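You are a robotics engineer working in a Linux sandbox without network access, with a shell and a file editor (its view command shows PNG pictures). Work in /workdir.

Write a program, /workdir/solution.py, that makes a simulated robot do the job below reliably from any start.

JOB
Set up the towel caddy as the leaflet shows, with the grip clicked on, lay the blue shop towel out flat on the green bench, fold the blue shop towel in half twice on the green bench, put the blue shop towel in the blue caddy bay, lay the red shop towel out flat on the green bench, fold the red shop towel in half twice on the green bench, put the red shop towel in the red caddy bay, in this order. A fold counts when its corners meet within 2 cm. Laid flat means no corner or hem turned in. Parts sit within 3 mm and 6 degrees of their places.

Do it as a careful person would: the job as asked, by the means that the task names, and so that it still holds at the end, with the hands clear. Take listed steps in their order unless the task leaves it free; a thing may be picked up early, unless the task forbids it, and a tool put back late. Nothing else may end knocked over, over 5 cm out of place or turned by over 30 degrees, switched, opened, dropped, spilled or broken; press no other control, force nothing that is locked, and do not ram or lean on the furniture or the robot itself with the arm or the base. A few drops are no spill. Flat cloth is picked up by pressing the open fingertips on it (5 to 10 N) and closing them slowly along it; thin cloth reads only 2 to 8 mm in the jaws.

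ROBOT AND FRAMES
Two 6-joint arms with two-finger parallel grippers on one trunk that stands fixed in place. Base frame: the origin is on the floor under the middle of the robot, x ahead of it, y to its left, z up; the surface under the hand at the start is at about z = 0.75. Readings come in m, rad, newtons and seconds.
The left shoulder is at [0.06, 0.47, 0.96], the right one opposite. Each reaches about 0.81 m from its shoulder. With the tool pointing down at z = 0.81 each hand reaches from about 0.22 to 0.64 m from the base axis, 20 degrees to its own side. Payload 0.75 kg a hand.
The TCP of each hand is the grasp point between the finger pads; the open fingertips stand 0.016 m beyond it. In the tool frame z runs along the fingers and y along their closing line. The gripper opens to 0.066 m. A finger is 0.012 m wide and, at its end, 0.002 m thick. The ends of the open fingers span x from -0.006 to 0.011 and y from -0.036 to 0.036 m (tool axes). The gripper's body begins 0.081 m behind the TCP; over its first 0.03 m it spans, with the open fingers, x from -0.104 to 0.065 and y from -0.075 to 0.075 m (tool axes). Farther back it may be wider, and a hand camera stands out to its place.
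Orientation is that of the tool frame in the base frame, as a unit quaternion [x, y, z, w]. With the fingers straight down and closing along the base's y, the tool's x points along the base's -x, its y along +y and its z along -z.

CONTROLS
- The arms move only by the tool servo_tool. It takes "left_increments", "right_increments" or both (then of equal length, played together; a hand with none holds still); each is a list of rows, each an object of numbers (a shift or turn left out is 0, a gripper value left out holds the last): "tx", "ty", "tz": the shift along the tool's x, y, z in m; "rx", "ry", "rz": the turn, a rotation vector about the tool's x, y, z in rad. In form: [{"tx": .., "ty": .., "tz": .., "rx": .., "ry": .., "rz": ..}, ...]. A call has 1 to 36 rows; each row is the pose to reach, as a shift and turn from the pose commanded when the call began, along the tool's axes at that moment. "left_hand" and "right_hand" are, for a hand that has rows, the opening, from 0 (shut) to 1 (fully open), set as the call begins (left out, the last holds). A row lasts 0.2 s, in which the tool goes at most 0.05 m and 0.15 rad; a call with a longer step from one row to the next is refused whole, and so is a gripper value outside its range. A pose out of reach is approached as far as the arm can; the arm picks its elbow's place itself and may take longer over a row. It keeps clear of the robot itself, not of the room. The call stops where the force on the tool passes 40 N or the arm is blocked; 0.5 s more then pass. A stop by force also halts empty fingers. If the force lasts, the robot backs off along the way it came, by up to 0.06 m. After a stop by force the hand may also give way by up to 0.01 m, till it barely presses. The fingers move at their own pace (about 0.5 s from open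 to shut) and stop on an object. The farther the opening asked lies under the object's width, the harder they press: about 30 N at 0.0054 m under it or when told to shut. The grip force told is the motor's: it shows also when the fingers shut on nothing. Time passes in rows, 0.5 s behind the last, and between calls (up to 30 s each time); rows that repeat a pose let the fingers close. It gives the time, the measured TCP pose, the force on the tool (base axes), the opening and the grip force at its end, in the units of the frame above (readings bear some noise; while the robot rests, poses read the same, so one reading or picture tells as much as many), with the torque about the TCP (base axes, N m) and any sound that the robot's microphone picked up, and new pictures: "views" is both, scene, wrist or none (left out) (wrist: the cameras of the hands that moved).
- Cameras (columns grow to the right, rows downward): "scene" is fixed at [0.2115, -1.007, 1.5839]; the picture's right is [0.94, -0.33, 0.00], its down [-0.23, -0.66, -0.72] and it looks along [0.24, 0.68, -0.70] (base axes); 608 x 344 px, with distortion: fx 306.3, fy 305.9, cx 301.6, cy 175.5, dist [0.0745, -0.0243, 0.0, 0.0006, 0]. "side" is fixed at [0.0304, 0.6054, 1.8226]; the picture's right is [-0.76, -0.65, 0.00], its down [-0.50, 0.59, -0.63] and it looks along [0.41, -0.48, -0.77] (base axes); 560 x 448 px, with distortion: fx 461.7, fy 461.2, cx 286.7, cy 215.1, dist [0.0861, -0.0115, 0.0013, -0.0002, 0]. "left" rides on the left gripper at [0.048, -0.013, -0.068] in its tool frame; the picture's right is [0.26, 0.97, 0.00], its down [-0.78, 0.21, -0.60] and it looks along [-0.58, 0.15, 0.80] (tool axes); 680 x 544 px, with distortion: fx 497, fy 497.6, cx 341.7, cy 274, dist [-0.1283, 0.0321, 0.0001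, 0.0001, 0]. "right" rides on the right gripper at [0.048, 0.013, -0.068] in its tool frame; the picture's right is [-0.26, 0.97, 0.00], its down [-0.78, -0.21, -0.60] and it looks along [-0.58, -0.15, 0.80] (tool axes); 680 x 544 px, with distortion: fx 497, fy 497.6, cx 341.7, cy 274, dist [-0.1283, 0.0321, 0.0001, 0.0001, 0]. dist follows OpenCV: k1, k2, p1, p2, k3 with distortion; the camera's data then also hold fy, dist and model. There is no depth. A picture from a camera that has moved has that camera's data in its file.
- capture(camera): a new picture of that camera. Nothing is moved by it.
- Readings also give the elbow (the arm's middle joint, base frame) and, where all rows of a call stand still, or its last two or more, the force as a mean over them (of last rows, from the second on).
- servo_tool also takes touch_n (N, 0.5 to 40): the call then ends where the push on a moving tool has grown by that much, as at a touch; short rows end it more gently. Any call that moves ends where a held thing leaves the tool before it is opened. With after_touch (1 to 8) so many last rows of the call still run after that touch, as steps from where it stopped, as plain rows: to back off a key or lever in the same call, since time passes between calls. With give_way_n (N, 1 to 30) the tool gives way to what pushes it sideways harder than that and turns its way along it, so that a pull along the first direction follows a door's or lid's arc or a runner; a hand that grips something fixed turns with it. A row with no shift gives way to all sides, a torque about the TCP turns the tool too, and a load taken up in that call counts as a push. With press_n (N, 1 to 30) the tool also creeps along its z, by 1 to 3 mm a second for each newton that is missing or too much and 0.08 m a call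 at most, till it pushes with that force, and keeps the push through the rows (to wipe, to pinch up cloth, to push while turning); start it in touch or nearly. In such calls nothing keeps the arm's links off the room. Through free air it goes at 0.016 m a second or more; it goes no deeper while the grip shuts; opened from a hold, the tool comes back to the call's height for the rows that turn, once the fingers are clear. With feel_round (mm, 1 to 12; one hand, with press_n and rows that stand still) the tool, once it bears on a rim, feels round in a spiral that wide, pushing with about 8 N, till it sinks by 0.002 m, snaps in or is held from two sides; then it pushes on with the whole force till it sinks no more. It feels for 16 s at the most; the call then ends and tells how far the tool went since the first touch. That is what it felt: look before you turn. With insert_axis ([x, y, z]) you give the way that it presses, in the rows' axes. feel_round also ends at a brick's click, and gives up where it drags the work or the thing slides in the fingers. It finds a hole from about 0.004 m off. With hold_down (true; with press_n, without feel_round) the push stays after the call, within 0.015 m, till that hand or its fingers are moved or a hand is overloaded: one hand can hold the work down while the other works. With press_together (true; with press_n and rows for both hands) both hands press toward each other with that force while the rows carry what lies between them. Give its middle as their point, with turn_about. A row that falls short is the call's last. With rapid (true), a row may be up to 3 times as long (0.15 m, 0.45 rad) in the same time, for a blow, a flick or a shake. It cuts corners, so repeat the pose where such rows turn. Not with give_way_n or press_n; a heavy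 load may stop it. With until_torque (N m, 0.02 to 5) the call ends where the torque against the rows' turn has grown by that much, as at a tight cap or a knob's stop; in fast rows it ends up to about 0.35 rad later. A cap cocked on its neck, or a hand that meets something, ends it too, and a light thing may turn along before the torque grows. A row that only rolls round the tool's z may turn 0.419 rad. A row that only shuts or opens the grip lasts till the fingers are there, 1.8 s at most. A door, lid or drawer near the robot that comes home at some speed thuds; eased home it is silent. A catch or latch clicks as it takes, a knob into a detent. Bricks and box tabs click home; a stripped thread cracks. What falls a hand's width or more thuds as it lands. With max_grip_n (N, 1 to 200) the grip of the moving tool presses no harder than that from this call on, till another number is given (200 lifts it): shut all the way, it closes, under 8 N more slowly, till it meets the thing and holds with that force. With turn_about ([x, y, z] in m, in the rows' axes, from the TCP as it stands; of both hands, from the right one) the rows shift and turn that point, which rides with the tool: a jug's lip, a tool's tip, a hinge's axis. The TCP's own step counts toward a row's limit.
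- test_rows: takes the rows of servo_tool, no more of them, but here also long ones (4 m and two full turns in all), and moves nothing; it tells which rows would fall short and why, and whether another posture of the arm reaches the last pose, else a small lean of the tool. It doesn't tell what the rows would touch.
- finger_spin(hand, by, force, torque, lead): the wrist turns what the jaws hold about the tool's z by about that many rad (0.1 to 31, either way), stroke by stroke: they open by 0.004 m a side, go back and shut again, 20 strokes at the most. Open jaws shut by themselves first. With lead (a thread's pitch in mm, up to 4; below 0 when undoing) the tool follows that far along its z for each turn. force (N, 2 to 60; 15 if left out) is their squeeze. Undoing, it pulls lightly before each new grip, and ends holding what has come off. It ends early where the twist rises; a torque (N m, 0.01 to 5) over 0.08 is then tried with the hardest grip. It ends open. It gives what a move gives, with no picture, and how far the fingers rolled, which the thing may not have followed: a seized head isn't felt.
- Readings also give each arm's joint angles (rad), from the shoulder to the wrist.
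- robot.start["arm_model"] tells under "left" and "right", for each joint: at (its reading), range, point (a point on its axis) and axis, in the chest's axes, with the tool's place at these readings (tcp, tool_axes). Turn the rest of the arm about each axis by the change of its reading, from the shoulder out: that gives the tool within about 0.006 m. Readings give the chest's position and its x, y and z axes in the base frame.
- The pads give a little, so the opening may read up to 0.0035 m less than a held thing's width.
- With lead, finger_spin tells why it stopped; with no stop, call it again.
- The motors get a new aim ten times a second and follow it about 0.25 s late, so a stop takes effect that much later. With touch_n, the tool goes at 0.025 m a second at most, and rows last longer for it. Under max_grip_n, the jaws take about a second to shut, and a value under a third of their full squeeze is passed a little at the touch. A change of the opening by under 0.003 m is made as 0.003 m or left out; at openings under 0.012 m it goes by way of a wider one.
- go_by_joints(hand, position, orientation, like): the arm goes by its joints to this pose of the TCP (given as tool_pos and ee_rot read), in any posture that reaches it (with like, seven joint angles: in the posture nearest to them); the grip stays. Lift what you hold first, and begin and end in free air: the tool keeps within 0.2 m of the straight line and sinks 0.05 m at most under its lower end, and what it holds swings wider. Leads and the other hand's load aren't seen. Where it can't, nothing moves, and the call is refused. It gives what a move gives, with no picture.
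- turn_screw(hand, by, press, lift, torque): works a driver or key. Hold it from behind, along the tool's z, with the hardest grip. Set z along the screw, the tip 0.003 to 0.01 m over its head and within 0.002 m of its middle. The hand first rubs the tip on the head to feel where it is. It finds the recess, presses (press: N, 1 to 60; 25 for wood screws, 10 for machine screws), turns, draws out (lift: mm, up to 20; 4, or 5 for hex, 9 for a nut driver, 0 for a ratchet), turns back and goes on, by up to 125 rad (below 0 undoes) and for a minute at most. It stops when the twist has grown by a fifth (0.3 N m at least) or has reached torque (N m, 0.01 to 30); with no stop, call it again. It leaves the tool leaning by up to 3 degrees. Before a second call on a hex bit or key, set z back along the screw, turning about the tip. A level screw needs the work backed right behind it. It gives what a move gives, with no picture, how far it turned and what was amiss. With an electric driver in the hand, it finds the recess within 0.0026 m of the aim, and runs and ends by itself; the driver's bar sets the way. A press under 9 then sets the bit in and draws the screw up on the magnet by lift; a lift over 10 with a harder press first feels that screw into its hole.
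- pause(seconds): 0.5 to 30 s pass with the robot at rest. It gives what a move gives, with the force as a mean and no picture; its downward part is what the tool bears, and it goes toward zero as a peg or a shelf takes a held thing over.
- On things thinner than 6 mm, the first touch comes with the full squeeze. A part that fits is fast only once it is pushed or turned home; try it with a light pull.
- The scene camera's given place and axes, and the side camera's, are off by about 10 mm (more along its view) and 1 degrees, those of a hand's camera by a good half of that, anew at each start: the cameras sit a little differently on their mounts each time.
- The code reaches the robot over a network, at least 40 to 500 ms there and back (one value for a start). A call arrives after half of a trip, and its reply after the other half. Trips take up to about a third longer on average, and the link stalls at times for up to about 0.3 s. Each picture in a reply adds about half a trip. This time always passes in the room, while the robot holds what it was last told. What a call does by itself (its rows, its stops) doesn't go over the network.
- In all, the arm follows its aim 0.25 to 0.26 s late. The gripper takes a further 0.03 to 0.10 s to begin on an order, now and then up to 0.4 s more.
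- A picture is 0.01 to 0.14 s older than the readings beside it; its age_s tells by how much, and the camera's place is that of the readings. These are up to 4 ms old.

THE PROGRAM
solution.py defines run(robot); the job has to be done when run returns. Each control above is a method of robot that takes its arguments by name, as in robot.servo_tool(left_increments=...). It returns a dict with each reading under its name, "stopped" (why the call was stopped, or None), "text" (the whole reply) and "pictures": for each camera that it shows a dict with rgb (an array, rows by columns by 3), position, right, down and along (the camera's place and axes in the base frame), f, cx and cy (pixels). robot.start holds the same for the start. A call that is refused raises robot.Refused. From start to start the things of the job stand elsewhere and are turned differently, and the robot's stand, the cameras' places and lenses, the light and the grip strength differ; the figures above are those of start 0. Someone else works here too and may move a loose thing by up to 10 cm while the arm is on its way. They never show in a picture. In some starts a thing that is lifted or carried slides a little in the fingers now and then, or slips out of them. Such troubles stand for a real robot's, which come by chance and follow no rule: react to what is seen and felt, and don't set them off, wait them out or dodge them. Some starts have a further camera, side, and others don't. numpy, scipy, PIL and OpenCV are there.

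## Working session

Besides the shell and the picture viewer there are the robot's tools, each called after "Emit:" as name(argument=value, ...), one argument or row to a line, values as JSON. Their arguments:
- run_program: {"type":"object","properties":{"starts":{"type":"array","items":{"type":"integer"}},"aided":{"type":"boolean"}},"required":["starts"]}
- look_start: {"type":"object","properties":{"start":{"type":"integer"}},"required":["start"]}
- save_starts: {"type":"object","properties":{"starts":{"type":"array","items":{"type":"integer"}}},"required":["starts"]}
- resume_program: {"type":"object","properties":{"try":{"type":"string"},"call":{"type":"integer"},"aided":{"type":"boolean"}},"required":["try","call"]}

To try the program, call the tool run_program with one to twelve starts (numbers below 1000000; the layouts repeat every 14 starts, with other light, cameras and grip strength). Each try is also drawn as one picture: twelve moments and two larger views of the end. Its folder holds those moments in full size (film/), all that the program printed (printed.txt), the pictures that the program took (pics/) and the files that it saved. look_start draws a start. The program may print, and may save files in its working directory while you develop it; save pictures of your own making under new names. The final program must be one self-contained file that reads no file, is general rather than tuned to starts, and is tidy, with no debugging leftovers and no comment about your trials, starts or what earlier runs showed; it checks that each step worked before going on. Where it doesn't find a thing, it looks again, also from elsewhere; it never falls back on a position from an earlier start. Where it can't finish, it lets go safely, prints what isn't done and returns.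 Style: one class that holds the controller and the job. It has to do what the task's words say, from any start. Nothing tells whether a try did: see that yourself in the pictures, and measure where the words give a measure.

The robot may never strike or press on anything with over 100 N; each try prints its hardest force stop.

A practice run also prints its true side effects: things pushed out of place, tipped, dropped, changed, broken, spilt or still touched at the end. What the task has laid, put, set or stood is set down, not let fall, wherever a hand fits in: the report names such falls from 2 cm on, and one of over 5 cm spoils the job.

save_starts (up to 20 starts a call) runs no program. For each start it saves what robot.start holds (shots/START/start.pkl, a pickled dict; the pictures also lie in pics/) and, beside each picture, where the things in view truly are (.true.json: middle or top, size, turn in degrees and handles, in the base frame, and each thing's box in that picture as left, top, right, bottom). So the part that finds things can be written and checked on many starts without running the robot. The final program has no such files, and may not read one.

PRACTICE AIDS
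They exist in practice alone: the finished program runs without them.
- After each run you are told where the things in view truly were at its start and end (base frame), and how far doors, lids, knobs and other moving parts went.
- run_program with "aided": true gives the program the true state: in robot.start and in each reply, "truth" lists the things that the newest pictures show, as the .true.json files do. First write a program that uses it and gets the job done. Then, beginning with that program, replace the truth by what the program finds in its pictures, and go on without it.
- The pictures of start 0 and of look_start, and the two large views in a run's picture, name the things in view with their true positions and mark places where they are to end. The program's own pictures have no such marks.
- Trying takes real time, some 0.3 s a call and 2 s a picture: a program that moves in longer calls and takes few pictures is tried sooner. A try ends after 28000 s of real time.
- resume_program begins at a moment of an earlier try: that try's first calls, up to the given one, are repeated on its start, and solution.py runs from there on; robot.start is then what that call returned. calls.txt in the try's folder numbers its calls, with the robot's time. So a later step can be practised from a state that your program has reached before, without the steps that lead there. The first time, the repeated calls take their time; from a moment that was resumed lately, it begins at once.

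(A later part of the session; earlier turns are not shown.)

```bash
cd /workdir && cat src/p7_towel.py
```

```text
    # -------------------------------------------------------------- handling a towel

    def can_work(self, hand, pose):
        """Whether the hand can be at this pose near the bench, clear of the room and of the robot's body."""
        return self.clear_of_room(pose) and body_of(pose)[:, 0].min() > 0.165 and self.posture(hand, pose) is not None

    def holds_cloth(self, hand):
        return 0.0009 < self.width(hand) < 0.02

    def approach(self, towel, poses, opening):
        """Brings the hands over their poses, by way of a look. Tells whether the towel is still as it was."""
        middle = np.mean([pose[0] for pose in poses.values()], 0)
        for hand in HANDS:
            if hand not in poses:
                self.park(hand)
        for hand, pose in poses.items():
            self.jump(hand, (pose[0] + 0.08 * UP + 0.02 * unit(pose[0] - middle), pose[1]))
        self.move({hand: raised(pose, 0.07) for hand, pose in poses.items()}, grip=dict.fromkeys(poses, opening))
        return all(self.unmoved(towel, self.look(hand), fingertips_of(pose)) for hand, pose in poses.items())

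    def touch_down(self, poses, force):
        """Lowers the fingertips onto the cloth at the poses and presses them on it."""
        self.move({hand: raised(pose, 0.025) for hand, pose in poses.items()})
        push = np.outer([0, 0, 0, 0.4, 0.8, 1], -force * UP)
        self.follow({hand: [raised(pose, z) for z in (0.016, 0.007, 0.002, 0, 0, 0)] for hand, pose in poses.items()},
                    forces=dict.fromkeys(poses, push))

    def let_go(self, hands, opening=0.45):
        """Opens the hands by stages and lifts them off the cloth."""
        self.follow({hand: [self.arms[hand].goal] * 3 for hand in hands}, grip=dict.fromkeys(hands, opening))
        self.follow({hand: [raised(self.arms[hand].goal, z) for z in (0.005, 0.01)] for hand in hands})
        self.move({hand: [self.arms[hand].goal[0] + z * UP for z in (0.005, 0.08)] for hand in hands}, speed=0.1,
                  grip=dict.fromkeys(hands, 1.0))

    def slide_towel(self, towel, point, goal, angle):
        """Slides the towel under two fingertips so that it turns by the angle and its point comes to the goal.

        Returns it as it then lies.
        """
        depth = ndimage.distance_transform_edt(towel.inner)
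        deep = towel.points[depth > 0.6 * depth.max()]
        middle = at(deep[np.argmin(np.linalg.norm(deep - towel.centre, axis=1))], 0)
        axis = bearing(np.linalg.eigh(np.cov(towel.points[towel.inner][:, :2].T))[1][:, 1])
        end, options = goal + turn(angle * UP) @ (middle - point), []

        def least_leaning(hand, yaw, share):
            poses = (fingertips_over(middle + share * (end - middle), hand_down(yaw + share * angle, pitch), 0.002)
                     for pitch in (0, 0.12, -0.12, 0.24, -0.24, 0.36, -0.36))
            return next((pose for pose in poses if self.can_work(hand, pose) and self.can_work(hand, raised(pose, 0.1))), None)

        for hand, yaw in itertools.product(HANDS, axis + np.arange(8) * np.pi / 4):
            path = list(itertools.takewhile(bool, (least_leaning(hand, yaw, k / 12) for k in range(13))))
            rolls = np.array([self.posture(hand, pose)[5] for pose in path])
            path = path[:min([len(path), *(np.flatnonzero(np.abs(np.diff(rolls)) > 1) + 1)])]
            if len(path) > 1:
                awkward = 0.9 * np.cos(yaw - axis) ** 2 + 0.1 * np.abs(rolls).max() + 10 * max(1 + pose[1][2, 2] for pose in path)
                options.append((len(path) - awkward, hand, path))
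        if not options:
            return towel
        _, hand, path = max(options, key=lambda option: option[0])
        if self.approach(towel, {hand: path[0]}, 1.0):
            self.move({hand: raised(path[0], 0.03)})
            for level in (0.018, 0.012, 0.006, 0.0):
                self.follow({hand: [raised(path[0], level)] * 2}, forces={hand: -2 * UP})
                height = self.pose(hand)[0][2] - path[0][0][2]
                if height > level + 0.001:
                    break
            self.log("slide", hand, len(path), np.degrees(angle), level, height)
            self.move({hand: [raised(pose, max(level, height - 0.001)) for pose in path]}, speed=0.1, rest=1,
                      forces={hand: -3 * UP})
            self.move({hand: self.pose(hand)[0] + 0.09 * UP})
            self.laid = turn(angle * (len(path) - 1) / 12 * UP) @ self.laid
        return self.find_towel(towel.colour, fingertips_of(self.pose(hand)))

    @staticmethod
    def grip_pose(grip, inside=0.0, height=0.0, tilt=0.0):
        """The tool's pose with its fingertips this far inward of the grip's point; tilt points them inward."""
        rotation = turn(tilt * np.cross(grip.inward, UP)) @ hand_down(bearing(grip.along), grip.pitch)
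        return fingertips_over(grip.point + inside * grip.inward, rotation, grip.point[2] - BENCH_Z + height)

    def plan_grips(self, spots, least=0.0, sweep=0.0):
        """Grips at spots, given for each hand as a point, the way the hand faces and the way into the cloth.

        Each hand leans as little as it may. None if the hands cannot be there together.
        """
        choices = [[grip for pitch in np.arange(least, 0.76, 0.05)
                    for grip in [SimpleNamespace(point=point, along=along, inward=inward, pitch=pitch)]
                    if all(self.can_work(hand, self.grip_pose(grip, *off)) for off in itertools.product({0, -sweep}, (0, 0.09)))]
                   for hand, (point, along, inward) in spots.items()]
        ways = np.array([heading(angle) for angle in np.arange(0, np.pi, 0.2)]).T
        for grips in sorted(itertools.product(*choices), key=lambda grips: sum(grip.pitch ** 2 for grip in grips)):
            spans = [body_of(self.grip_pose(grip)) @ ways for grip in grips]
            if len(grips) == 1 or (spans[0].min(0) - spans[1].max(0)).max() > 0.005:
                return dict(zip(spots, grips))
        return None

    def plan_tow(self, routes):
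        """The poses of shut fingertips that press on the cloth along routes of points, as far as they can go."""
        def spot(hand, point, swivel):
            shoulder = self.arms[hand].points[1]
            along = heading(bearing(point - shoulder) - np.sign(shoulder[1]) * swivel)
            return point + 0.005 * along, along, np.cross(UP, along)

        best = []
        for swivels in itertools.product((0.4, 0.0, 0.8), repeat=len(routes)):
            plans = (self.plan_grips({hand: spot(hand, *stop) for hand, *stop in zip(routes, stops, swivels)}, 0.25)
                     for stops in zip(*routes.values()) if min(stop[0] for stop in stops) > 0.26)
            best = max(best, list(itertools.takewhile(bool, plans)), key=len)
            if len(best) == min(map(len, routes.values())):
                break
        return {hand: [self.grip_pose(plan[hand]) for plan in best] for hand in routes} if len(best) > 1 else None

    def tow(self, towel, paths):
        """Draws the cloth along the bench under the fingertips; that leaves no crease. Returns the towel as it then lies."""
        poses, place = {hand: path[0] for hand, path in paths.items()}, towel.centre
        if self.approach(towel, poses, 0.0):
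            self.touch_down(poses, 5)
            self.move({hand: path[1:] for hand, path in paths.items()}, speed=0.1, rest=1, forces=dict.fromkeys(paths, -5 * UP))
            self.log("towed", [(gap(path[-1], self.pose(hand))[:3] * 1000, fingertips_of(path[-1]) * 1000) for hand, path in paths.items()])
            self.move({hand: self.pose(hand)[0] + 0.09 * UP for hand in paths})
            ends = np.mean([path[-1][0] for path in paths.values()], 0)
            place = ends + 0.08 * unit(towel.centre - ends)
        self.hold(list(paths), grip=dict.fromkeys(paths, 1.0))
        return self.find_towel(towel.colour, place)

    def pinch(self, towel, grips, bite):
        """Pinches up the cloth at each grip; a wide bite takes more than one ply. Tells whether every hand holds it."""
        poses = {hand: self.grip_pose(grip) for hand, grip in grips.items()}
        if not self.approach(towel, poses, bite / JAW):
            return False
        self.touch_down(poses, 7)
        self.hold(list(grips), 2, grip=dict.fromkeys(grips, 0.0), max_grip_n=30)
        if bite > 0.05 and max(map(self.width, grips)) > 0.007:
            self.log("jammed", [self.width(hand) for hand in grips])
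            self.hold(list(grips), 2, grip=dict.fromkeys(grips, 0.4))
            self.hold(list(grips), 2, grip=dict.fromkeys(grips, 0.0))
        self.log("pinched", [(gap(poses[hand], self.pose(hand))[:3] * 1000, self.width(hand), grips[hand].pitch) for hand in grips])
        return all(map(self.holds_cloth, grips))

    def sweep(self, grips, widths, tilt, force):
        """Takes the pressed fingers through these widths: the inner one stands still at the grip's point,
        and the outer one sweeps over the cloth."""
        def poses(width):
            return {hand: self.grip_pose(grip, -width / 2, -width / 2 * np.sin(tilt), tilt)
                    for hand, grip in grips.items()}

        self.touch_down(poses(widths[0]), force)
        for width in widths[1:]:
            self.follow({hand: [pose] for hand, pose in poses(width).items()}, forces=dict.fromkeys(grips, -force * UP),
                        grip=dict.fromkeys(grips, width / JAW * (width > 0.011)), max_grip_n=30)
        self.hold(list(grips), 2)
        self.log("swept", [(gap(poses(widths[-1])[hand], self.pose(hand))[:3] * 1000, self.width(hand)) for hand in grips])

    def carry(self, routes, speed):
        """Moves held cloth; after a stop it goes on to the routes' ends. Tells whether every hand still holds it."""
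        if self.move(routes, speed):
            self.move({hand: route[-1] for hand, route in routes.items()}, speed)
        return all(map(self.holds_cloth, routes))

    def choose_hem(self, towel, boldness):
        """The two corners that most likely end one hem, the left hand's first, and whether that hem is to be
        the far one (1) or the near one (-1). None if there are no such corners."""
        options = []
        for first, second in itertools.permutations(self.corners_of(towel)[:6], 2):
            side = self.side_of(towel, first.index, second.index)
            if 0.11 < side.span < SIDE + 0.015 and side.length < 1.1 * SIDE and max(first.doubt, second.doubt) < 3:
                way = 1 if side.outward[0] > -0.3 else -1
                doubt = (first.doubt + second.doubt + side.blur / 5 + 15 * side.bulge.max() - 33 * side.bulge.min()
                         + 0.3 * (1 - way * side.outward[0]) - 1.5 * side.span + boldness * self.chance.normal())
                options.append((doubt, (first, second)[::-way], way))
        options.sort(key=lambda option: option[0])
        self.log("pairs", [(o[0], o[1][0].point[:2], o[1][1].point[:2]) for o in options[:3]])
        return options[0][1:] if options else None

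    def grips_on_hem(self, corners, way):
        """Grips that close across the hem just inside its two corners, or None."""
        spots = {}
        for hand, corner, other, side in zip(HANDS, corners, corners[::-1], (-way, way)):
            chord = bearing(other.point - corner.point)
            along = heading(chord + np.clip(wrap(bearing(corner.ahead if side > 0 else corner.behind) - chord), -0.6, 0.6))
            point = corner.point + INSET * along
            along = heading(bearing(along) + np.clip(wrap(chord - bearing(along)), -0.35, 0.35))
            spots[hand] = (point + 0.012 * side * np.cross(UP, along), along, side * np.cross(UP, along))
        return self.plan_grips(spots, 0.2)

    def stretch(self, towel, corners, way):
        """Tows the corners apart till their hem lies straight between the arms.

        Returns the towel as it then lies and the hem's ends; those are None if the corners did not come along.
        """
        ends = [at((0.39 + 0.1 * way, WORK[1] + side * 0.127), 0) for side in (1, -1)]
        paths = self.plan_tow({hand: np.linspace(corner.point + 0.009 * unit(corner.ahead + corner.behind), end, 6)
                               for hand, corner, end in zip(HANDS, corners, ends)})
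        if not paths:
            return self.slide_towel(towel, towel.centre, WORK, 0.0), None
        towel = self.tow(towel, paths)
        tips = [int(np.argmax(towel.outline @ (0.6 * way, side, 0) - 0.5 * np.linalg.norm(towel.outline - end, axis=1)))
                for side, end in zip((1, -1), ends)]
        misses = np.linalg.norm(towel.outline[tips] - ends, axis=1)
        self.log("stretched", len(paths["left"]), misses * 1000, towel.outline[tips] * 1000)
        return towel, self.corners_of(towel, tips) if misses.max() < 0.05 else None

    def tease(self, towel, corners):
        """Draws out the first of these corners that a hand can reach. Returns the towel as it then lies."""
        for corner in corners:
            outward = -unit(corner.ahead + corner.behind)
            route = corner.point + np.outer([-0.009, 0.02, 0.05], outward)
            ahead = np.linalg.norm(towel.points - corner.point - 0.04 * outward, axis=2) < 0.025
            if towel.ground[ahead].mean() > 0.85 and route[0][0] > 0.26:
                for hand in HANDS[::1 if corner.point[1] > WORK[1] else -1]:
                    paths = self.plan_tow({hand: route})
                    if paths:
                        return self.tow(towel, paths)
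        return towel

    def lay_out(self, grips, way):
        """Lifts the held hem till the towel hangs, draws it taut and lays it down away from the robot (way 1)
        or toward it (-1)."""
        def route(stops, half):
            pitch = 0.2 + 7 * max(0.0, 0.1 - half) * (len(grips) - 1)
            return {hand: [fingertips_over((x, WORK[1] + side * half),
                                           turn([0, -far * (way < 0), 0]) @ hand_down(-side * np.pi / 2, pitch + 0.5 * far), height)
                           for run, height in stops for x in [WORK[0] + way * run]
                           for far in [np.clip(x - 0.35, 0, 1) * (0.3 + 7 * height)]]
                    for hand in grips for side in [1 if hand == "left" else -1]}

        def half_span():
            tips = [fingertips_of(self.pose(hand)) for hand in grips]
            return np.linalg.norm(tips[0] - tips[-1]) / 2

        widest = (SIDE / 2 - INSET - 0.001) * (len(grips) - 1)
        half = min(half_span(), widest)
        self.carry({hand: [raised(self.arms[hand].goal, 0.06)] + stops for hand, stops in route(LIFT[:1], half).items()}, 0.2)
        while half < widest and half - half_span() < 0.004:
            half = min(half + 0.006, widest)
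            self.follow({hand: stops * 2 for hand, stops in route(LIFT[:1], half).items()})
            self.log("taut", half * 1000, half_span() * 1000)
        half = min(half, half_span() + 0.003)
        self.carry(route(LIFT[1:], half), 0.2)
        self.log("hanging", half * 1000, [self.width(hand) for hand in grips])
        self.hold(list(grips), 3)
        self.carry(route(LAY, half), 0.15)
        self.laid = way * heading(0.0)

    def grip_in_caddy(self, towel):
        """A grip in the middle of a towel that lies in or on the caddy, away from the walls. None if it lies clear."""
        u, v, _ = np.moveaxis(np.abs((towel.points - self.caddy[0]) @ self.caddy[1]), 2, 0)
        beyond = np.maximum(u - CADDY_U, v - CADDY_V)
        if (towel.inner & (beyond < -0.01)).sum() < 2500:
            return None
        free = (beyond < -0.035) & (u > 0.08) | (beyond > 0.03)
        k = np.unravel_index(np.argmax(ndimage.distance_transform_edt(towel.inner) * free), free.shape)
        along, inward, _ = self.caddy[1].T
        return self.plan_grips({"right": (at(towel.points[k], (FLOOR + 0.002) * (beyond[k] < 0)), along, inward)})

    def spread(self, towel, boldness):
        """Takes the towel by a hem and lays it out, or does what makes that possible. Returns it as it then lies.

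        boldness is how far chance may overrule the choice of the hem.
        """
        grips, way = self.grip_in_caddy(towel), 1
        if not grips:
            if np.linalg.norm(towel.centre - WORK) > 0.15:
                if TUNE.tease:
                    towel = self.tease(towel, self.corners_of(towel)[:1])
                return self.slide_towel(towel, towel.centre, WORK + [TUNE.back, 0, 0], TUNE.first)
            hem = self.choose_hem(towel, boldness)
            if not hem:
                return self.tease(towel, self.chance.permutation(self.corners_of(towel)[:3]))
            (left, right), way = hem
            grips = TUNE.direct and self.grips_on_hem((left, right), way)
            if not grips and TUNE.direct and towel.area < 0.04 and not boldness:
                angle = wrap(-np.pi / 2 - bearing(right.point - left.point))
                return self.slide_towel(towel, (left.point + right.point) / 2, WORK + [0.06 * way - 0.03, 0, 0], TUNE.spin * angle)
            if not grips:
                towel, corners = self.stretch(towel, (left, right), way)
                grips = corners and self.grips_on_hem(corners, way)
                TUNE.direct = True
            if not grips:
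                return towel
        place = towel.centre
        if self.pinch(towel, grips, 0.032):
            self.lay_out(grips, way)
            place = WORK
        self.let_go(list(grips))
        return self.find_towel(towel.colour, place)

    def square_of(self, towel, width):
        """The towel's corners, from the far right one anticlockwise with a side of this width as the far one,
        and the turn that would square it to the robot."""
        quad = self.quad_of(towel)
        sides = np.roll(quad.corners, -1, 0) - quad.corners
        angles = [wrap(np.pi / 2 - bearing(sides[k] - sides[k - 2])) for k in range(4)]
        far = min(range(4), key=lambda k: abs(angles[k]) + 9 * (abs(quad.sides[k] - width) > 0.06))
        return np.roll(quad.corners, -far, 0), angles[far]

    def smooth(self, towel, far):
        """Strokes the two near or far corners of the spread towel outward. Returns it as it then lies."""
        far_right, far_left, near_left, near_right = self.square_of(towel, SIDE)[0]
        pair, spots = (far_left, far_right) if far else (near_left, near_right), {}
        for hand, corner, other in zip(HANDS, pair, pair[::-1]):
            along = unit(other - corner)
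            across = unit(towel.centre - corner - (towel.centre - corner) @ along * along)
            inward, along = np.cos(0.6) * across + np.sin(0.6) * along, np.cos(0.6) * along - np.sin(0.6) * across
            spots[hand] = (corner + 0.003 * along + 0.048 * inward, along, inward)
        grips = self.plan_grips(spots, 0.35 if far else 0.1, JAW / 2)
        self.log("smooth", grips and [grip.pitch for grip in grips.values()])
        if grips and self.approach(towel, {hand: self.grip_pose(grip) for hand, grip in grips.items()}, 0.0):
            self.sweep(grips, np.linspace(0.004, 0.064, 6), -0.015, 3)
            self.move({hand: self.pose(hand)[0] + 0.08 * UP for hand in HANDS}, speed=0.15)
        return self.find_towel(towel.colour, towel.centre)

    def fold(self, towel, folds):
        """Folds the towel in half, or first slides it to where that can be done. Returns it as it then lies.

        Both hands pinch up its middle, so that the halves hang side by side, and draw them down onto the bench.
        """
        (far_right, far_left, near_left, near_right), angle = self.square_of(towel, SIDE / (folds + 1))
        way, spots = TUNE.way if folds else -np.sign(self.laid[0]), []
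        for side, far, near in ((-1, far_left, near_left), (1, far_right, near_right)):
            ahead = unit(far - near)
            inward = side * np.cross(UP, ahead)
            spot = (far + near) / 2 + 0.03 * inward
            before, behind, beside = (self.span_of(towel, spot, axis) for axis in (ahead, -ahead, -inward))
            creased = -way * (2 * TUNE.shift if folds else np.clip(SIDE - before - behind, 0, 0.008))
            spots.append(spot + (before - behind + creased) / 2 * ahead + (TUNE.insets[folds] - beside) * inward)
            self.log("spans", before * 1000, behind * 1000, beside * 1000, spots[-1] * 1000)
        left, right = spots
        along = unit(right - left)
        ahead = np.cross(UP, along)
        grips = self.plan_grips({"left": (left, along, ahead), "right": (right, -along, ahead)}, 0.35)
        if not grips or abs(angle) > 0.4:
            return self.slide_towel(towel, towel.centre, WORK, angle)
        middle, length, place = (left + right) / 2, SIDE / 2 - 0.014 * (folds + 1), towel.centre
        square, start = turn((-np.pi / 2 - bearing(along)) * UP), 0.395 - way * 0.115
        stops = []
        for (run, height), most in zip(DRAPES[folds], LEANS * (TUNE.lean if folds else 1)):
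            for lean in np.r_[most:0:-0.1, 0]:
                poses = {hand: fingertips_over((start + way * length * run, WORK[1], 0) + square @ (grip.point - middle),
                                               turn([0, way * lean, 0]) @ square @ self.grip_pose(grip)[1], length * height)
                         for hand, grip in grips.items()}
                if all(self.can_work(hand, pose) for hand, pose in poses.items()):
                    break
            stops.append(poses)
        if self.pinch(towel, grips, TUNE.bites[folds]):
            self.truth("pinched")
            self.carry({hand: [self.grip_pose(grip, 0, 0.06), self.grip_pose(grip, 0, DRAPES[folds][0][1] * length), stops[0][hand]]
                        for hand, grip in grips.items()}, 0.12)
            self.hold(HANDS, 2)
            self.truth("hanging")
            self.carry({hand: [stop[hand] for stop in stops[1:]] for hand in HANDS}, 0.12)
            self.log("widths", [self.width(hand) for hand in HANDS])
            self.laid = way * heading(0.0)
            place = (start + way * (length * DRAPES[folds][-1][0] - SIDE / 4), WORK[1])
        self.let_go(HANDS, 0.25)
        return self.find_towel(towel.colour, place)

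    def stow(self, towel):
        """Scoops up the folded towel by its spine and draws it over the caddy's side into its bay, or first
        slides it to where that can be done. Returns it as it then lies, or None once it is in the bay."""
        self.park("left")
        self.survey(BAY_VIEWS[towel.colour][:1])
        corners, angle = self.square_of(towel, SIDE / 2)
        inward = min((heading(k * np.pi / 2 - angle) for k in range(4)), key=lambda way: way @ self.laid)
        stage = compose(self.caddy, placed(LABELS[towel.colour], STAGE))[0]
        angle = wrap(bearing(self.caddy[1][:, 1]) - bearing(inward))
        point = towel.centre + (TUNE.scoop - self.span_of(towel, towel.centre, -inward)) * inward
        grips = self.plan_grips({"right": (at(point, 0.003), np.cross(inward, UP), inward)}, 0.0, JAW / 2)
        self.log("stage", angle, (towel.centre - stage) * 1000, bool(grips))
        if not grips or abs(angle) > 0.2 or np.linalg.norm(towel.centre - stage) > 0.025:
            return self.slide_towel(towel, towel.centre, stage, angle)
        grip, wide = grips["right"], min(TUNE.scoop + 0.01, 0.064)
        if self.approach(towel, {"right": self.grip_pose(grip, -wide / 2)}, wide / JAW):
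            self.sweep(grips, np.linspace(wide, 0.01, 6), TUNE.tilt, TUNE.force)
            self.truth("scooped")
            if self.holds_cloth("right"):
                route = [compose(self.caddy, fingertips_at((LABELS[towel.colour], v, z), hand_down(0.0))) for v, z in STOW]
                self.carry({"right": route[:3]}, 0.07)
                self.truth("on rim")
                self.carry({"right": route[3:]}, 0.07)
                self.truth("in bay")
                self.log("width", self.width("right"))
        self.let_go(["right"], TUNE.release)
        return None if self.is_stowed(towel.colour) else self.find_towel(towel.colour, stage)

    def is_stowed(self, colour):
        """Whether the towel lies folded within its bay."""
        self.park("left")
        views = self.survey(BAY_VIEWS[colour])
        middle = compose(self.caddy, placed(LABELS[colour]))[0]
        towel = self.outline_towel(colour, views, middle, FLOOR + 0.006)
        if not towel:
            return False
        self.seen(towel, views)
        u, v, _ = np.abs((self.quad_of(towel).corners - middle) @ self.caddy[1]).max(0)
        return self.folds_of(towel) == 2 and u < 0.099 and v < CADDY_V

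    def put_away(self, colour):
        """Lays the towel out, folds it twice and stows it. What comes next is read from how it lies."""
        towel, folds, tries, strokes = self.find_towel(colour), None, 0, 0
        for _ in range(TUNE.steps):
            seen = self.folds_of(towel)
            if folds is not None and seen not in (folds, folds + 1) and not TUNE.redo and folds:
                break
            folds = seen if seen == 0 or (folds is not None and seen in (folds, folds + 1)) else None
            self.log("STATE", colour, folds)
            self.mark(f"{colour}_{self.robot.n}")
            try:
                if folds is None:
                    if tries > TUNE.passes:
                        break
                    tries, strokes = tries + 1, 0
                    towel = self.spread(towel, 0.3 * max(0, tries - 5))
                elif folds == 0 and strokes < 2:
                    strokes += 1
                    towel = self.smooth(towel, strokes == 2)
                elif folds >= TUNE.until:
                    return
                elif folds < 2:
                    towel = self.fold(towel, folds)
                else:
                    towel = self.stow(towel)
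                    if not towel:
                        return
            except (JobError, self.robot.Refused) as trouble:
                self.log("TROUBLE", trouble)
                self.set_down()
                towel = self.find_towel(colour, towel.centre)
        raise JobError(f"the {colour} towel is not folded and stowed")

    def set_down(self):
        """Lowers whatever cloth the hands hold, lets it go and takes them out of the way."""
        holding = [hand for hand in HANDS if self.holds_cloth(hand)]
        for hand in holding:
            pose = self.pose(hand)
            u, v, _ = np.abs((fingertips_of(pose) - self.caddy[0]) @ self.caddy[1])
            lowest = BENCH_Z + 0.015 + RIM * (u < CADDY_U + 0.04 and v < CADDY_V + 0.04)
            self.try_move(hand, raised(pose, min(0.0, lowest - fingertips_of(pose)[2])))
        for hand in holding:
            self.hold([hand], 2, grip={hand: 0.5})
        for hand in HANDS:
            if self.pose(hand)[0][2] < BENCH_Z + 0.1:
                self.try_move(hand, raised(self.pose(hand), 0.07))
            self.park(hand)

    def try_move(self, hand, pose):
        """Moves as far toward the pose as the hand can reach."""
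        start = self.pose(hand)
        for share in (1.0, 0.7, 0.4):
            try:
                return self.move({hand: blend(start, pose, share)}, 0.1)
            except (JobError, self.robot.Refused):
                continue
        return None

    # ------------------------------------------------------------------------- job

    def retire(self, hand):
        """Sets down whatever the hand still holds and takes it out of the way."""
        self.move({hand: self.pose(hand)[0] + 0.05 * UP})
        self.park(hand)

    def run(self):
        steps = [("find the caddy", self.calibrate), ("set up the caddy", self.set_up_caddy),
                 ("put away the blue towel", lambda: self.put_away("blue")),
                 ("put away the red towel", lambda: self.put_away("red"))]
        while steps:
            try:
                steps[0][1]()
            except (JobError, self.robot.Refused) as trouble:
                print(f"Stopped: {trouble}. Not done: {', '.join(name for name, _ in steps)}.")
                break
            steps.pop(0)
        for hand in HANDS:
            self.park(hand)


def run(robot):
    TowelJob(robot).run()
```

```bash
cd /workdir && cat src/p0_head.py src/p1_init.py src/p6_towel_vision.py
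```

```text
"""Sets up the towel caddy, then flattens, folds and stows the two shop towels.

World coordinates are the robot's base frame. The caddy's frame has its origin on the bench
under the caddy's middle, u along the caddy toward the RED bay, v to the left and z up.
A pose is a pair (position, rotation matrix).
"""
import itertools
from types import SimpleNamespace

import cv2
import numpy as np
from scipy import ndimage
from scipy.optimize import least_squares
from scipy.spatial.transform import Rotation

HANDS = ("left", "right")
UP = np.array([0.0, 0.0, 1.0])
BENCH_Z = 0.75
JAW = 0.066                      # full opening
FINGERTIP = np.array([0.0039, 0.0, 0.0155])
PAD = FINGERTIP - [0, 0, 0.006]  # where a held part pivots

# Arm: the six live joints among the seven readings, and how stiffly their motors hold (N m/rad).
JOINTS = [0, 1, 3, 4, 5, 6]
STIFFNESS = np.array([80.0, 135.0, 200.0, 30.0, 60.0, 12.0])
ROW_TIME, ROW_SHIFT, ROW_TURN, MAX_ROWS = 0.2, 0.049, 0.147, 36

# Where the hands wait, and their views of the caddy for calibration: the TCP's offset from the
# caddy's middle (m), then yaw, pitch and roll (degrees).
PARKED = {"left": (0.27, 0.40, 1.05), "right": (0.27, -0.45, 1.08)}
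CADDY_VIEWS = {
    "right": [(0.04, -0.08, 0.21, 85, 12, 10), (0.01, -0.08, 0.22, 70, -5, 35), (-0.09, 0.12, 0.25, 70, -40, -35),
              (-0.18, 0.04, 0.19, 5, 35, 10), (-0.09, 0.23, 0.20, -30, 30, -35), (-0.01, 0.14, 0.19, -55, 0, -35),
              (0.06, -0.03, 0.34, -110, -40, -25), (-0.14, -0.01, 0.24, -105, -35, 40)],
    "left": [(0.03, 0.48, 0.22, -120, 40, 35), (-0.10, 0.46, 0.38, -125, 10, 50), (-0.15, 0.33, 0.29, -120, -25, 40),
             (-0.01, 0.39, 0.19, -60, 40, -50), (-0.13, 0.27, 0.27, 0, -35, -50), (-0.13, 0.38, 0.24, 0, -10, -50)]}

# How far the joints' zeros, the camera's place and turn and the shoulder's place and tilt may be off.
CALIBRATION_SPREAD = [0.015] * 3 + [0.06, 0.04, 0.04] + [0.01] * 3 + [0.015] * 3 + [0.005, 0.005, 0.002] + [0.006] * 2

# The caddy, in its own frame.
CADDY_U, CADDY_V, RIM, FLOOR = 0.206, 0.101, 0.045, 0.006
LABELS = {"red": 0.094, "blue": -0.100}
SPARE_SLOT = (0.190, 0.0, FLOOR)

# Looks at the caddy: the place (u, v), the camera's distance and the hand's yaw and pitch (degrees).
SURVEYS = [[(0.10, 0, 0.30, 0, -5), (-0.04, 0, 0.30, 0, -50), (-0.10, 0, 0.28, 0, -28)],
           [(0.08, 0, 0.33, 90, -20), (-0.08, 0, 0.33, 90, -20), (0, 0, 0.33, -80, -20), (0.16, 0, 0.25, 0, -15)],
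           [(0, 0, 0.36, 0, -30), (-0.1, 0.2, 0.33, 0, -25), (0.12, 0.2, 0.33, 0, -10), (-0.1, -0.17, 0.3, 0, -25),
            (0.1, -0.17, 0.3, 0, -10)]]
STANDING = [0.01, 0.01, 0.0002, 0.002, 0.002, 0.1]      # how far a standing part may be from a guess

# The parts, in the leaflet's order. Each is a plate across the caddy with its origin in the middle of
# its foot: half of its outline (v, z), its thickness and how its edges are rounded. hold is the height
# of the fingertips on it and entry its height over the seat where it first meets the caddy. It goes in
# leaning toward +u or -u, so that one edge catches while it slides in from beside its place.
CLIP = dict(outline=[(0.025, 0), (0.025, 0.040)], thick=0.015, rounded=0.0005, hold=0.029, by_ends=True,
            entry=0.030, notch=0.008, feel=2, push=8)
DIVIDER = SimpleNamespace(
    name="divider", colour="brown", outline=[(0.094, 0), (0.094, 0.039), (0.045, 0.060), (0.030, 0.060), (0.030, 0.072)],
    thick=0.008, rounded=0.0, hold=0.050, by_ends=False, pitch=0.0, seat=(0, 0, FLOOR), pause=0.05, entry=0.039,
    notch=0.0, lean=0.26, beside=-0.0025, feel=4, push=4, view=(0.0, 0, 0.27, 0, 5))
GRIP = SimpleNamespace(
    name="grip", colour="grey", outline=[(0.042, 0), (0.042, 0.026)], thick=0.020, rounded=0.003, hold=0.010,
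    by_ends=False, pitch=0.0, seat=(0, 0, 0.066), pause=0.0, entry=0.012, notch=0.0, lean=-0.26, beside=-0.003,
    feel=4, push=28, view=(0.02, 0, 0.27, 0, 5))
PARTS = [DIVIDER, GRIP,
         SimpleNamespace(name="red clip", colour="red", pitch=0.1, seat=(0.203, 0, 0.015), pause=-0.17, lean=-0.26,
                         beside=-0.003, view=(0.15, 0, 0.22, 0, 0), **CLIP),
         SimpleNamespace(name="blue clip", colour="blue", pitch=-0.3, seat=(-0.203, 0, 0.015), pause=0.0, lean=0.26,
                         beside=0.003, view=(-0.15, 0, 0.22, 170, 0), **CLIP)]

# The towels: their side, and the middle of the place where they are laid out and folded.
SIDE = 0.276
WORK = np.array([0.405, -0.015, BENCH_Z])
TOWEL_PLACES = [(0.40, 0.25), WORK[:2], (0.62, 0.05), (0.62, 0.38), (0.28, 0.42), (0.40, -0.38)]
TOWEL_VIEWS = [("right", (0.3, -0.45)), ("left", (0.3, 0.45)), ("left", (-0.5, 0.0))]
INSET = 0.011                    # from a towel's side to the hand on its hem

# Ways of held cloth, along the direction in which it is laid. A hem: its run from the middle of the work
# place and its height. A towel that hangs from its middle, for each fold: run and height as shares of the
# hanging length. LEANS is how far the fingers trail there, so that both halves land alike.
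LIFT = [(-0.075, 0.22), (-0.135, 0.31), (-0.17, 0.30)]
LAY = [(-0.17, 0.27), (-0.12, 0.25), (-0.06, 0.22), (0.0, 0.16), (0.055, 0.085), (0.095, 0.035), (0.135, 0.006)]
DRAPES = [[(0.0, 1.2), (0.16, 1.06), (0.56, 0.97), (0.97, 0.85), (1.33, 0.63), (1.69, 0.33), (1.97, 0.06)],
          [(0.0, 1.27), (0.19, 1.12), (0.67, 1.01), (1.25, 0.87), (1.63, 0.65), (1.97, 0.35), (2.2, 0.07)]]
LEANS = np.array([0.8, 0.8, 0.8, 0.7, 0.5, 0.25, 0.1])
TUNE = SimpleNamespace(bites=(0.040, 0.066), insets=(0.020, 0.020), way=1, lean=1.0, shift=0.0,
                       scoop=0.054, tilt=0.05, force=4, release=0.6, steps=14, passes=3, redo=False, until=3,
                       tease=0.06, back=0.0, first=0.0, direct=True, spin=1.0)

# Where a folded towel waits beside the caddy (v), the way of its spine from there over the caddy's side
# into the bay (v, z), and the looks at the bays.
STAGE = 0.225
STOW = [(0.185, 0.03), (0.15, 0.058), (0.10, 0.064), (0.06, 0.058), (0.025, 0.042), (-0.003, 0.024), (-0.026, 0.013)]
BAY_VIEWS = {colour: [(u, 0, 0.33, 90, -35), (u, 0, 0.33, -135, -35)] for colour, u in LABELS.items()}


class JobError(Exception):
    """A step could not be finished."""


def turn(vector):
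    """Rotation matrix of a rotation vector."""
    return cv2.Rodrigues(np.asarray(vector, float))[0]


def turn_of(matrix):
    """Rotation vector of a rotation matrix."""
    return Rotation.from_matrix(matrix).as_rotvec()


def unit(vector):
    vector = np.asarray(vector, float)
    return vector / (np.linalg.norm(vector, axis=-1, keepdims=True) + 1e-12)


def wrap(angle):
    return (angle + np.pi) % (2 * np.pi) - np.pi


def heading(angle):
    return np.array([np.cos(angle), np.sin(angle), 0.0])


def bearing(vector):
    return float(np.arctan2(vector[1], vector[0]))


def at(point, height):
    """The point above the bench at this height."""
    return np.array([point[0], point[1], BENCH_Z + height])


def hand_down(yaw, pitch=0.0, roll=0.0):
    """Fingers down, the camera looking toward yaw; pitch leans them ahead, roll to the left."""
    return turn([0, 0, yaw]) @ turn([0, -pitch, 0]) @ turn([roll, 0, 0]) @ np.diag([-1.0, 1.0, -1.0])


def fingertips_at(point, rotation):
    """The tool's pose that puts the fingertips at the point."""
    return np.asarray(point, float) - rotation @ FINGERTIP, rotation


def fingertips_of(pose):
    return pose[0] + pose[1] @ FINGERTIP


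def fingertips_over(point, rotation, height=0.0):
    """The tool's pose with the fingertips over the point and their lowest corner at this height."""
    return fingertips_at(at(point, height + 0.005 * abs(rotation[2, 0])), rotation)


def body_of(pose):
    """The corners of a box round the gripper's body."""
    return pose[0] + np.array(list(itertools.product((-0.105, 0.07), (-0.075, 0.075), (-0.081, -0.14)))) @ pose[1].T


def placed(u=0.0, v=0.0, z=0.0):
    return np.array([u, v, z], float), np.eye(3)


def raised(pose, height):
    return pose[0] + height * UP, pose[1]


def compose(a, b):
    return a[0] + a[1] @ b[0], a[1] @ b[1]


def invert(a):
    return -a[1].T @ a[0], a[1].T


def blend(a, b, share):
    return a[0] + share * (b[0] - a[0]), turn(share * turn_of(b[1] @ a[1].T)) @ a[1]


def nudge(pose, step):
    """The pose shifted and turned in place by a six-vector in the outer frame."""
    return pose[0] + step[:3], turn(step[3:]) @ pose[1]


def gap(a, b):
    """The six-vector that nudges pose a into pose b."""
    return np.r_[b[0] - a[0], turn_of(b[1] @ a[1].T)]


def project(view, camera, points):
    """Pixels of points, for the view's lens at this camera pose."""
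    local = (np.reshape(points, (-1, 3)) - camera[0]) @ camera[1]
    x, y = local[:, :2].T / np.maximum(local[:, 2], 1e-3)
    r2 = np.minimum(x * x + y * y, 2.0)
    k1, k2, p1, p2 = view.dist[:4]
    radial = 1 + k1 * r2 + k2 * r2 * r2
    bent = np.c_[x * radial + 2 * p1 * x * y + p2 * (r2 + 2 * x * x),
                 y * radial + p1 * (r2 + 2 * y * y) + 2 * p2 * x * y]
    return bent * view.lens.diagonal()[:2] + view.lens[:2, 2]


def rays(view, pixels):
    """World directions of pixels."""
    flat = cv2.undistortPoints(np.reshape(pixels, (-1, 1, 2)).astype(float), view.lens, view.dist)[:, 0]
    return np.c_[flat, np.ones(len(flat))] @ view.camera[1].T


def on_level(view, pixels, height):
    """Where pixels lie if they are at this height over the bench."""
    way = rays(view, pixels)
    return view.camera[0] + way * ((BENCH_Z + height - view.camera[0][2]) / way[:, 2:])


def sample(image, pixels):
    """The values of an image or a mask at pixels (a two-dimensional array of them), zero outside."""
    pixels = pixels.astype(np.float32)
    values = cv2.remap(image, pixels[..., 0], pixels[..., 1], cv2.INTER_LINEAR, borderValue=0)
    return values / np.float32(255 if image.ndim == 2 else 1)


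def grid(low, high, step, height=0.0):
    """Points over the bench: rows run along x, columns along y."""
    x, y = np.meshgrid(np.arange(low[0], high[0], step), np.arange(low[1], high[1], step), indexing="ij")
    return np.dstack([x, y, np.full_like(x, BENCH_Z + height)])


def pixels_of(view, points):
    """The pixels of a grid of world points; those behind the camera lie far outside."""
    pixels = project(view, view.camera, points).reshape(*points.shape[:-1], 2)
    local = (points - view.camera[0]) @ view.camera[1]
    pixels[np.linalg.norm(local[..., :2], axis=-1) > 1.3 * local[..., 2]] = -100
    return pixels


def chroma(rgb, blur=0.8):
    """Log red/green, log blue/green and brightness."""
    image = cv2.GaussianBlur(rgb.astype(np.float32), (0, 0), blur) + 2
    return np.log(image[..., 0] / image[..., 1]), np.log(image[..., 2] / image[..., 1]), image.max(2)


def edge(start, end, outward, inside, outside, spacing=0.004):
    """A straight edge of a model, between two kinds of colour."""
    start, end = np.array(start, float), np.array(end, float)
    length = np.linalg.norm(end - start)
    along = np.linspace(0.0015, length - 0.0015, max(3, int(length / spacing)))
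    return SimpleNamespace(points=start + along[:, None] * unit(end - start), tangent=unit(end - start),
                           outward=np.array(outward, float), inside=inside, outside=outside)


class TowelJob:
    """The controller of both arms and the job they do."""

    def __init__(self, robot):
        self.robot = robot
        self.state = robot.start
        self.arms = {hand: self.make_arm(hand) for hand in HANDS}
        for hand, arm in self.arms.items():
            picture = robot.start["pictures"][hand]
            arm.command = arm.goal = self.read_pose(hand)
            arm.mount = arm.read_mount = compose(invert(arm.goal), self.read_camera(picture))
            arm.gains = self.white_balance(picture["rgb"])
        self.caddy = self.held = None
        self.laid = heading(0.0)         # toward the edge by which the towel was last laid down
        self.chance = np.random.default_rng(0)


    # ---------------------------------------------------------------- seeing a towel

    def views_of(self, place, distance=0.42):
        """Views of a place on the bench from three sides; away from the middle, all by the nearer hand."""
        views = []
        for hand, slant in TOWEL_VIEWS:
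            hand = hand if abs(place[1] - WORK[1]) < 0.13 else HANDS[int(place[1] < 0)]
            self.park(HANDS[hand == "left"])
            pose = self.vantage(hand, at(place, 0), distance, slant)
            if pose is not None and self.try_jump(hand, pose):
                if self.width(hand) < 0.06:
                    self.hold([hand], grip={hand: 1.0})
                views.append(self.look(hand))
        return views

    @staticmethod
    def votes_for(colour, view, points):
        """1 where the view shows cloth at the points, -1 where it shows the ground, else 0."""
        pixels = pixels_of(view, points)
        seen, cloth, green, wood = (sample(view.masks[kind], pixels) for kind in ("seen", colour, "green", "wood"))
        return cv2.GaussianBlur(seen * (cloth - np.maximum(green, wood) * (1 - cloth)), (0, 0), 0.8)

    def outline_towel(self, colour, views, place, height=0.001):
        """The towel's footprint and its outline, anticlockwise in steps of a millimetre. None if there is none.

        A raised edge lies elsewhere in each view, a flat one doesn't; blur is that spread, in mm.
        """
        points = grid(np.subtract(place[:2], 0.3), np.add(place[:2], 0.3), 0.001, height)
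        votes = np.array([self.votes_for(colour, view, points) for view in views])
        outer = (votes.max(0) > 0.3) & (points[..., 0] < 0.82) & (points[..., 1] < 0.53)
        inner = outer & (votes.min(0) > -0.3)
        most = cv2.morphologyEx((outer & (votes.mean(0) > 0.05)).astype(np.uint8), cv2.MORPH_OPEN, np.ones((3, 3)))
        contour = max(cv2.findContours(most, cv2.RETR_EXTERNAL, cv2.CHAIN_APPROX_NONE)[0], key=cv2.contourArea,
                      default=None)
        if contour is None or cv2.contourArea(contour) < 8000:
            return None
        most = cv2.drawContours(np.zeros_like(most), [contour], 0, 1, -1) > 0
        ring = ndimage.gaussian_filter1d(contour[:, 0, ::-1].astype(float), 1.2, axis=0, mode="wrap")
        lengths = np.r_[0, np.cumsum(np.linalg.norm(np.diff(ring, axis=0, append=ring[:1]), axis=1))]
        ring = np.transpose([np.interp(np.arange(lengths[-1] - 0.5), lengths[:-1], x, period=lengths[-1])
                             for x in ring.T])
        outward = unit(np.roll(ring, -4, 0) - np.roll(ring, 4, 0))[:, ::-1] * [1, -1]
        blur = sum(ndimage.map_coordinates((outer & ~inner).astype(np.float32), (ring + k * outward).T, order=1)
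                   for k in range(-7, 8))
        outline = at(points[0, 0], 0) + 0.001 * np.c_[ring + 0.5 * outward, np.zeros(len(ring))]
        return SimpleNamespace(colour=colour, points=points, inner=inner & most, outer=outer, outline=outline,
                               ground=votes.min(0) < -0.5, blur=blur, area=most.sum() * 1e-6, centre=at(points[most].mean(0), 0))

    def find_towel(self, colour, guess=None):
        """Looks for the towel, first where it is expected."""
        for place in ([] if guess is None else [guess]) + TOWEL_PLACES:
            for _ in range(3):
                views = self.views_of(place)
                towel = self.outline_towel(colour, views, place) if views else None
                if not towel:
                    break
                if np.linalg.norm(towel.centre[:2] - place[:2]) < 0.06 + max(0.0, 0.05 - towel.area):
                    return self.seen(towel, views)
                place = towel.centre
        raise JobError(f"the {colour} towel is not to be seen")

    def unmoved(self, towel, view, point):
        """Whether the view shows the towel round this point as it was mapped."""
        near = np.linalg.norm(towel.points[..., :2] - point[:2], axis=2) < 0.045
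        votes = self.votes_for(towel.colour, view, towel.points)
        cloth = votes[near & ndimage.binary_erosion(towel.inner, iterations=4)]
        ground = votes[near & ~ndimage.binary_dilation(towel.outer, iterations=4)]
        self.log("unmoved", len(cloth), (cloth < -0.5).mean(), len(ground), (ground > 0.5).mean() if len(ground) else 0)
        return (cloth < -0.5).sum() <= 0.12 * len(cloth) and (ground > 0.5).sum() <= 0.35 * len(ground)

    @staticmethod
    def corners_of(towel, indices=None):
        """The outline's corners, or these points of it: their legs, and how unlike a flat corner of cloth they are."""
        def shifted(steps):
            return np.roll(towel.outline, -steps, 0)

        ahead, behind = unit(shifted(22) - shifted(5)), unit(shifted(-22) - shifted(-5))
        sine = np.cross(ahead, behind)[:, 2]
        angle = np.arctan2(sine, (ahead * behind).sum(1)) % (2 * np.pi)
        tips = shifted(5) + ahead * (np.cross(shifted(-5) - shifted(5), behind)[:, 2] / np.maximum(sine, 0.3))[:, None]
        blunt = np.linalg.norm(tips - towel.outline, axis=1)
        tip_blur, leg_blur = (ndimage.uniform_filter1d(towel.blur, size, mode="wrap") for size in (13, 45))
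        doubt = np.abs(angle - np.pi / 2) / 0.45 + np.maximum(blunt - 0.002, 0) / 0.003 + tip_blur / 4 + leg_blur / 4
        if indices is None:
            indices = sorted(np.flatnonzero(doubt == ndimage.minimum_filter1d(doubt, 61, mode="wrap")), key=doubt.item)
        return [SimpleNamespace(index=k, point=towel.outline[k], ahead=ahead[k], behind=behind[k], doubt=doubt[k])
                for k in indices]

    @staticmethod
    def side_of(towel, start, end):
        """The outline from one of its points to another: its span, its length and blur, and how it bulges."""
        indices = (start + np.arange((end - start) % len(towel.blur) + 1)) % len(towel.blur)
        chord = towel.outline[end] - towel.outline[start]
        outward = np.cross(unit(chord), UP)
        return SimpleNamespace(span=np.linalg.norm(chord), length=0.001 * len(indices), blur=towel.blur[indices].mean(),
                               outward=outward, bulge=(towel.outline[indices] - towel.outline[start]) @ outward)

    def quad_of(self, towel):
        """The towel as a four-sided figure: its corners anticlockwise, and each side's span, blur and bend."""
        angle = np.radians(cv2.minAreaRect(towel.outline[:, :2].astype(np.float32))[2])
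        tips = [int(np.argmax(towel.outline @ heading(angle + (k + 0.5) * np.pi / 2))) for k in range(4)]
        sides = [self.side_of(towel, *ends) for ends in zip(tips, np.roll(tips, -1))]
        spans, blurs, bends = np.transpose([(side.span, side.blur, np.percentile(np.abs(side.bulge), 90)) for side in sides])
        return SimpleNamespace(corners=towel.outline[tips], sides=spans, blurs=blurs, bends=bends)

    @staticmethod
    def span_of(towel, point, way):
        """How far the towel reaches this way from a point on it."""
        ahead, beside = ((towel.outline - point) @ axis for axis in (way, np.cross(UP, way)))
        return np.median(ahead[(ahead > 0) & (np.abs(beside) < 0.012)])

    def folds_of(self, towel):
        """How often the towel is neatly folded in half, as far as its outline tells. None if it lies otherwise."""
        quad = self.quad_of(towel)
        if quad.sides.min() > SIDE - 0.028 and towel.area > 0.92 * SIDE ** 2 and quad.bends.max() < 0.0125:
            return 0
        for folds, width in ((1, SIDE), (2, SIDE / 2)):
            if np.abs(np.sort(quad.sides) - [SIDE / 2 - 0.01, SIDE / 2 - 0.005, width, width]).max() < 0.022:
                return folds
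        return None
```

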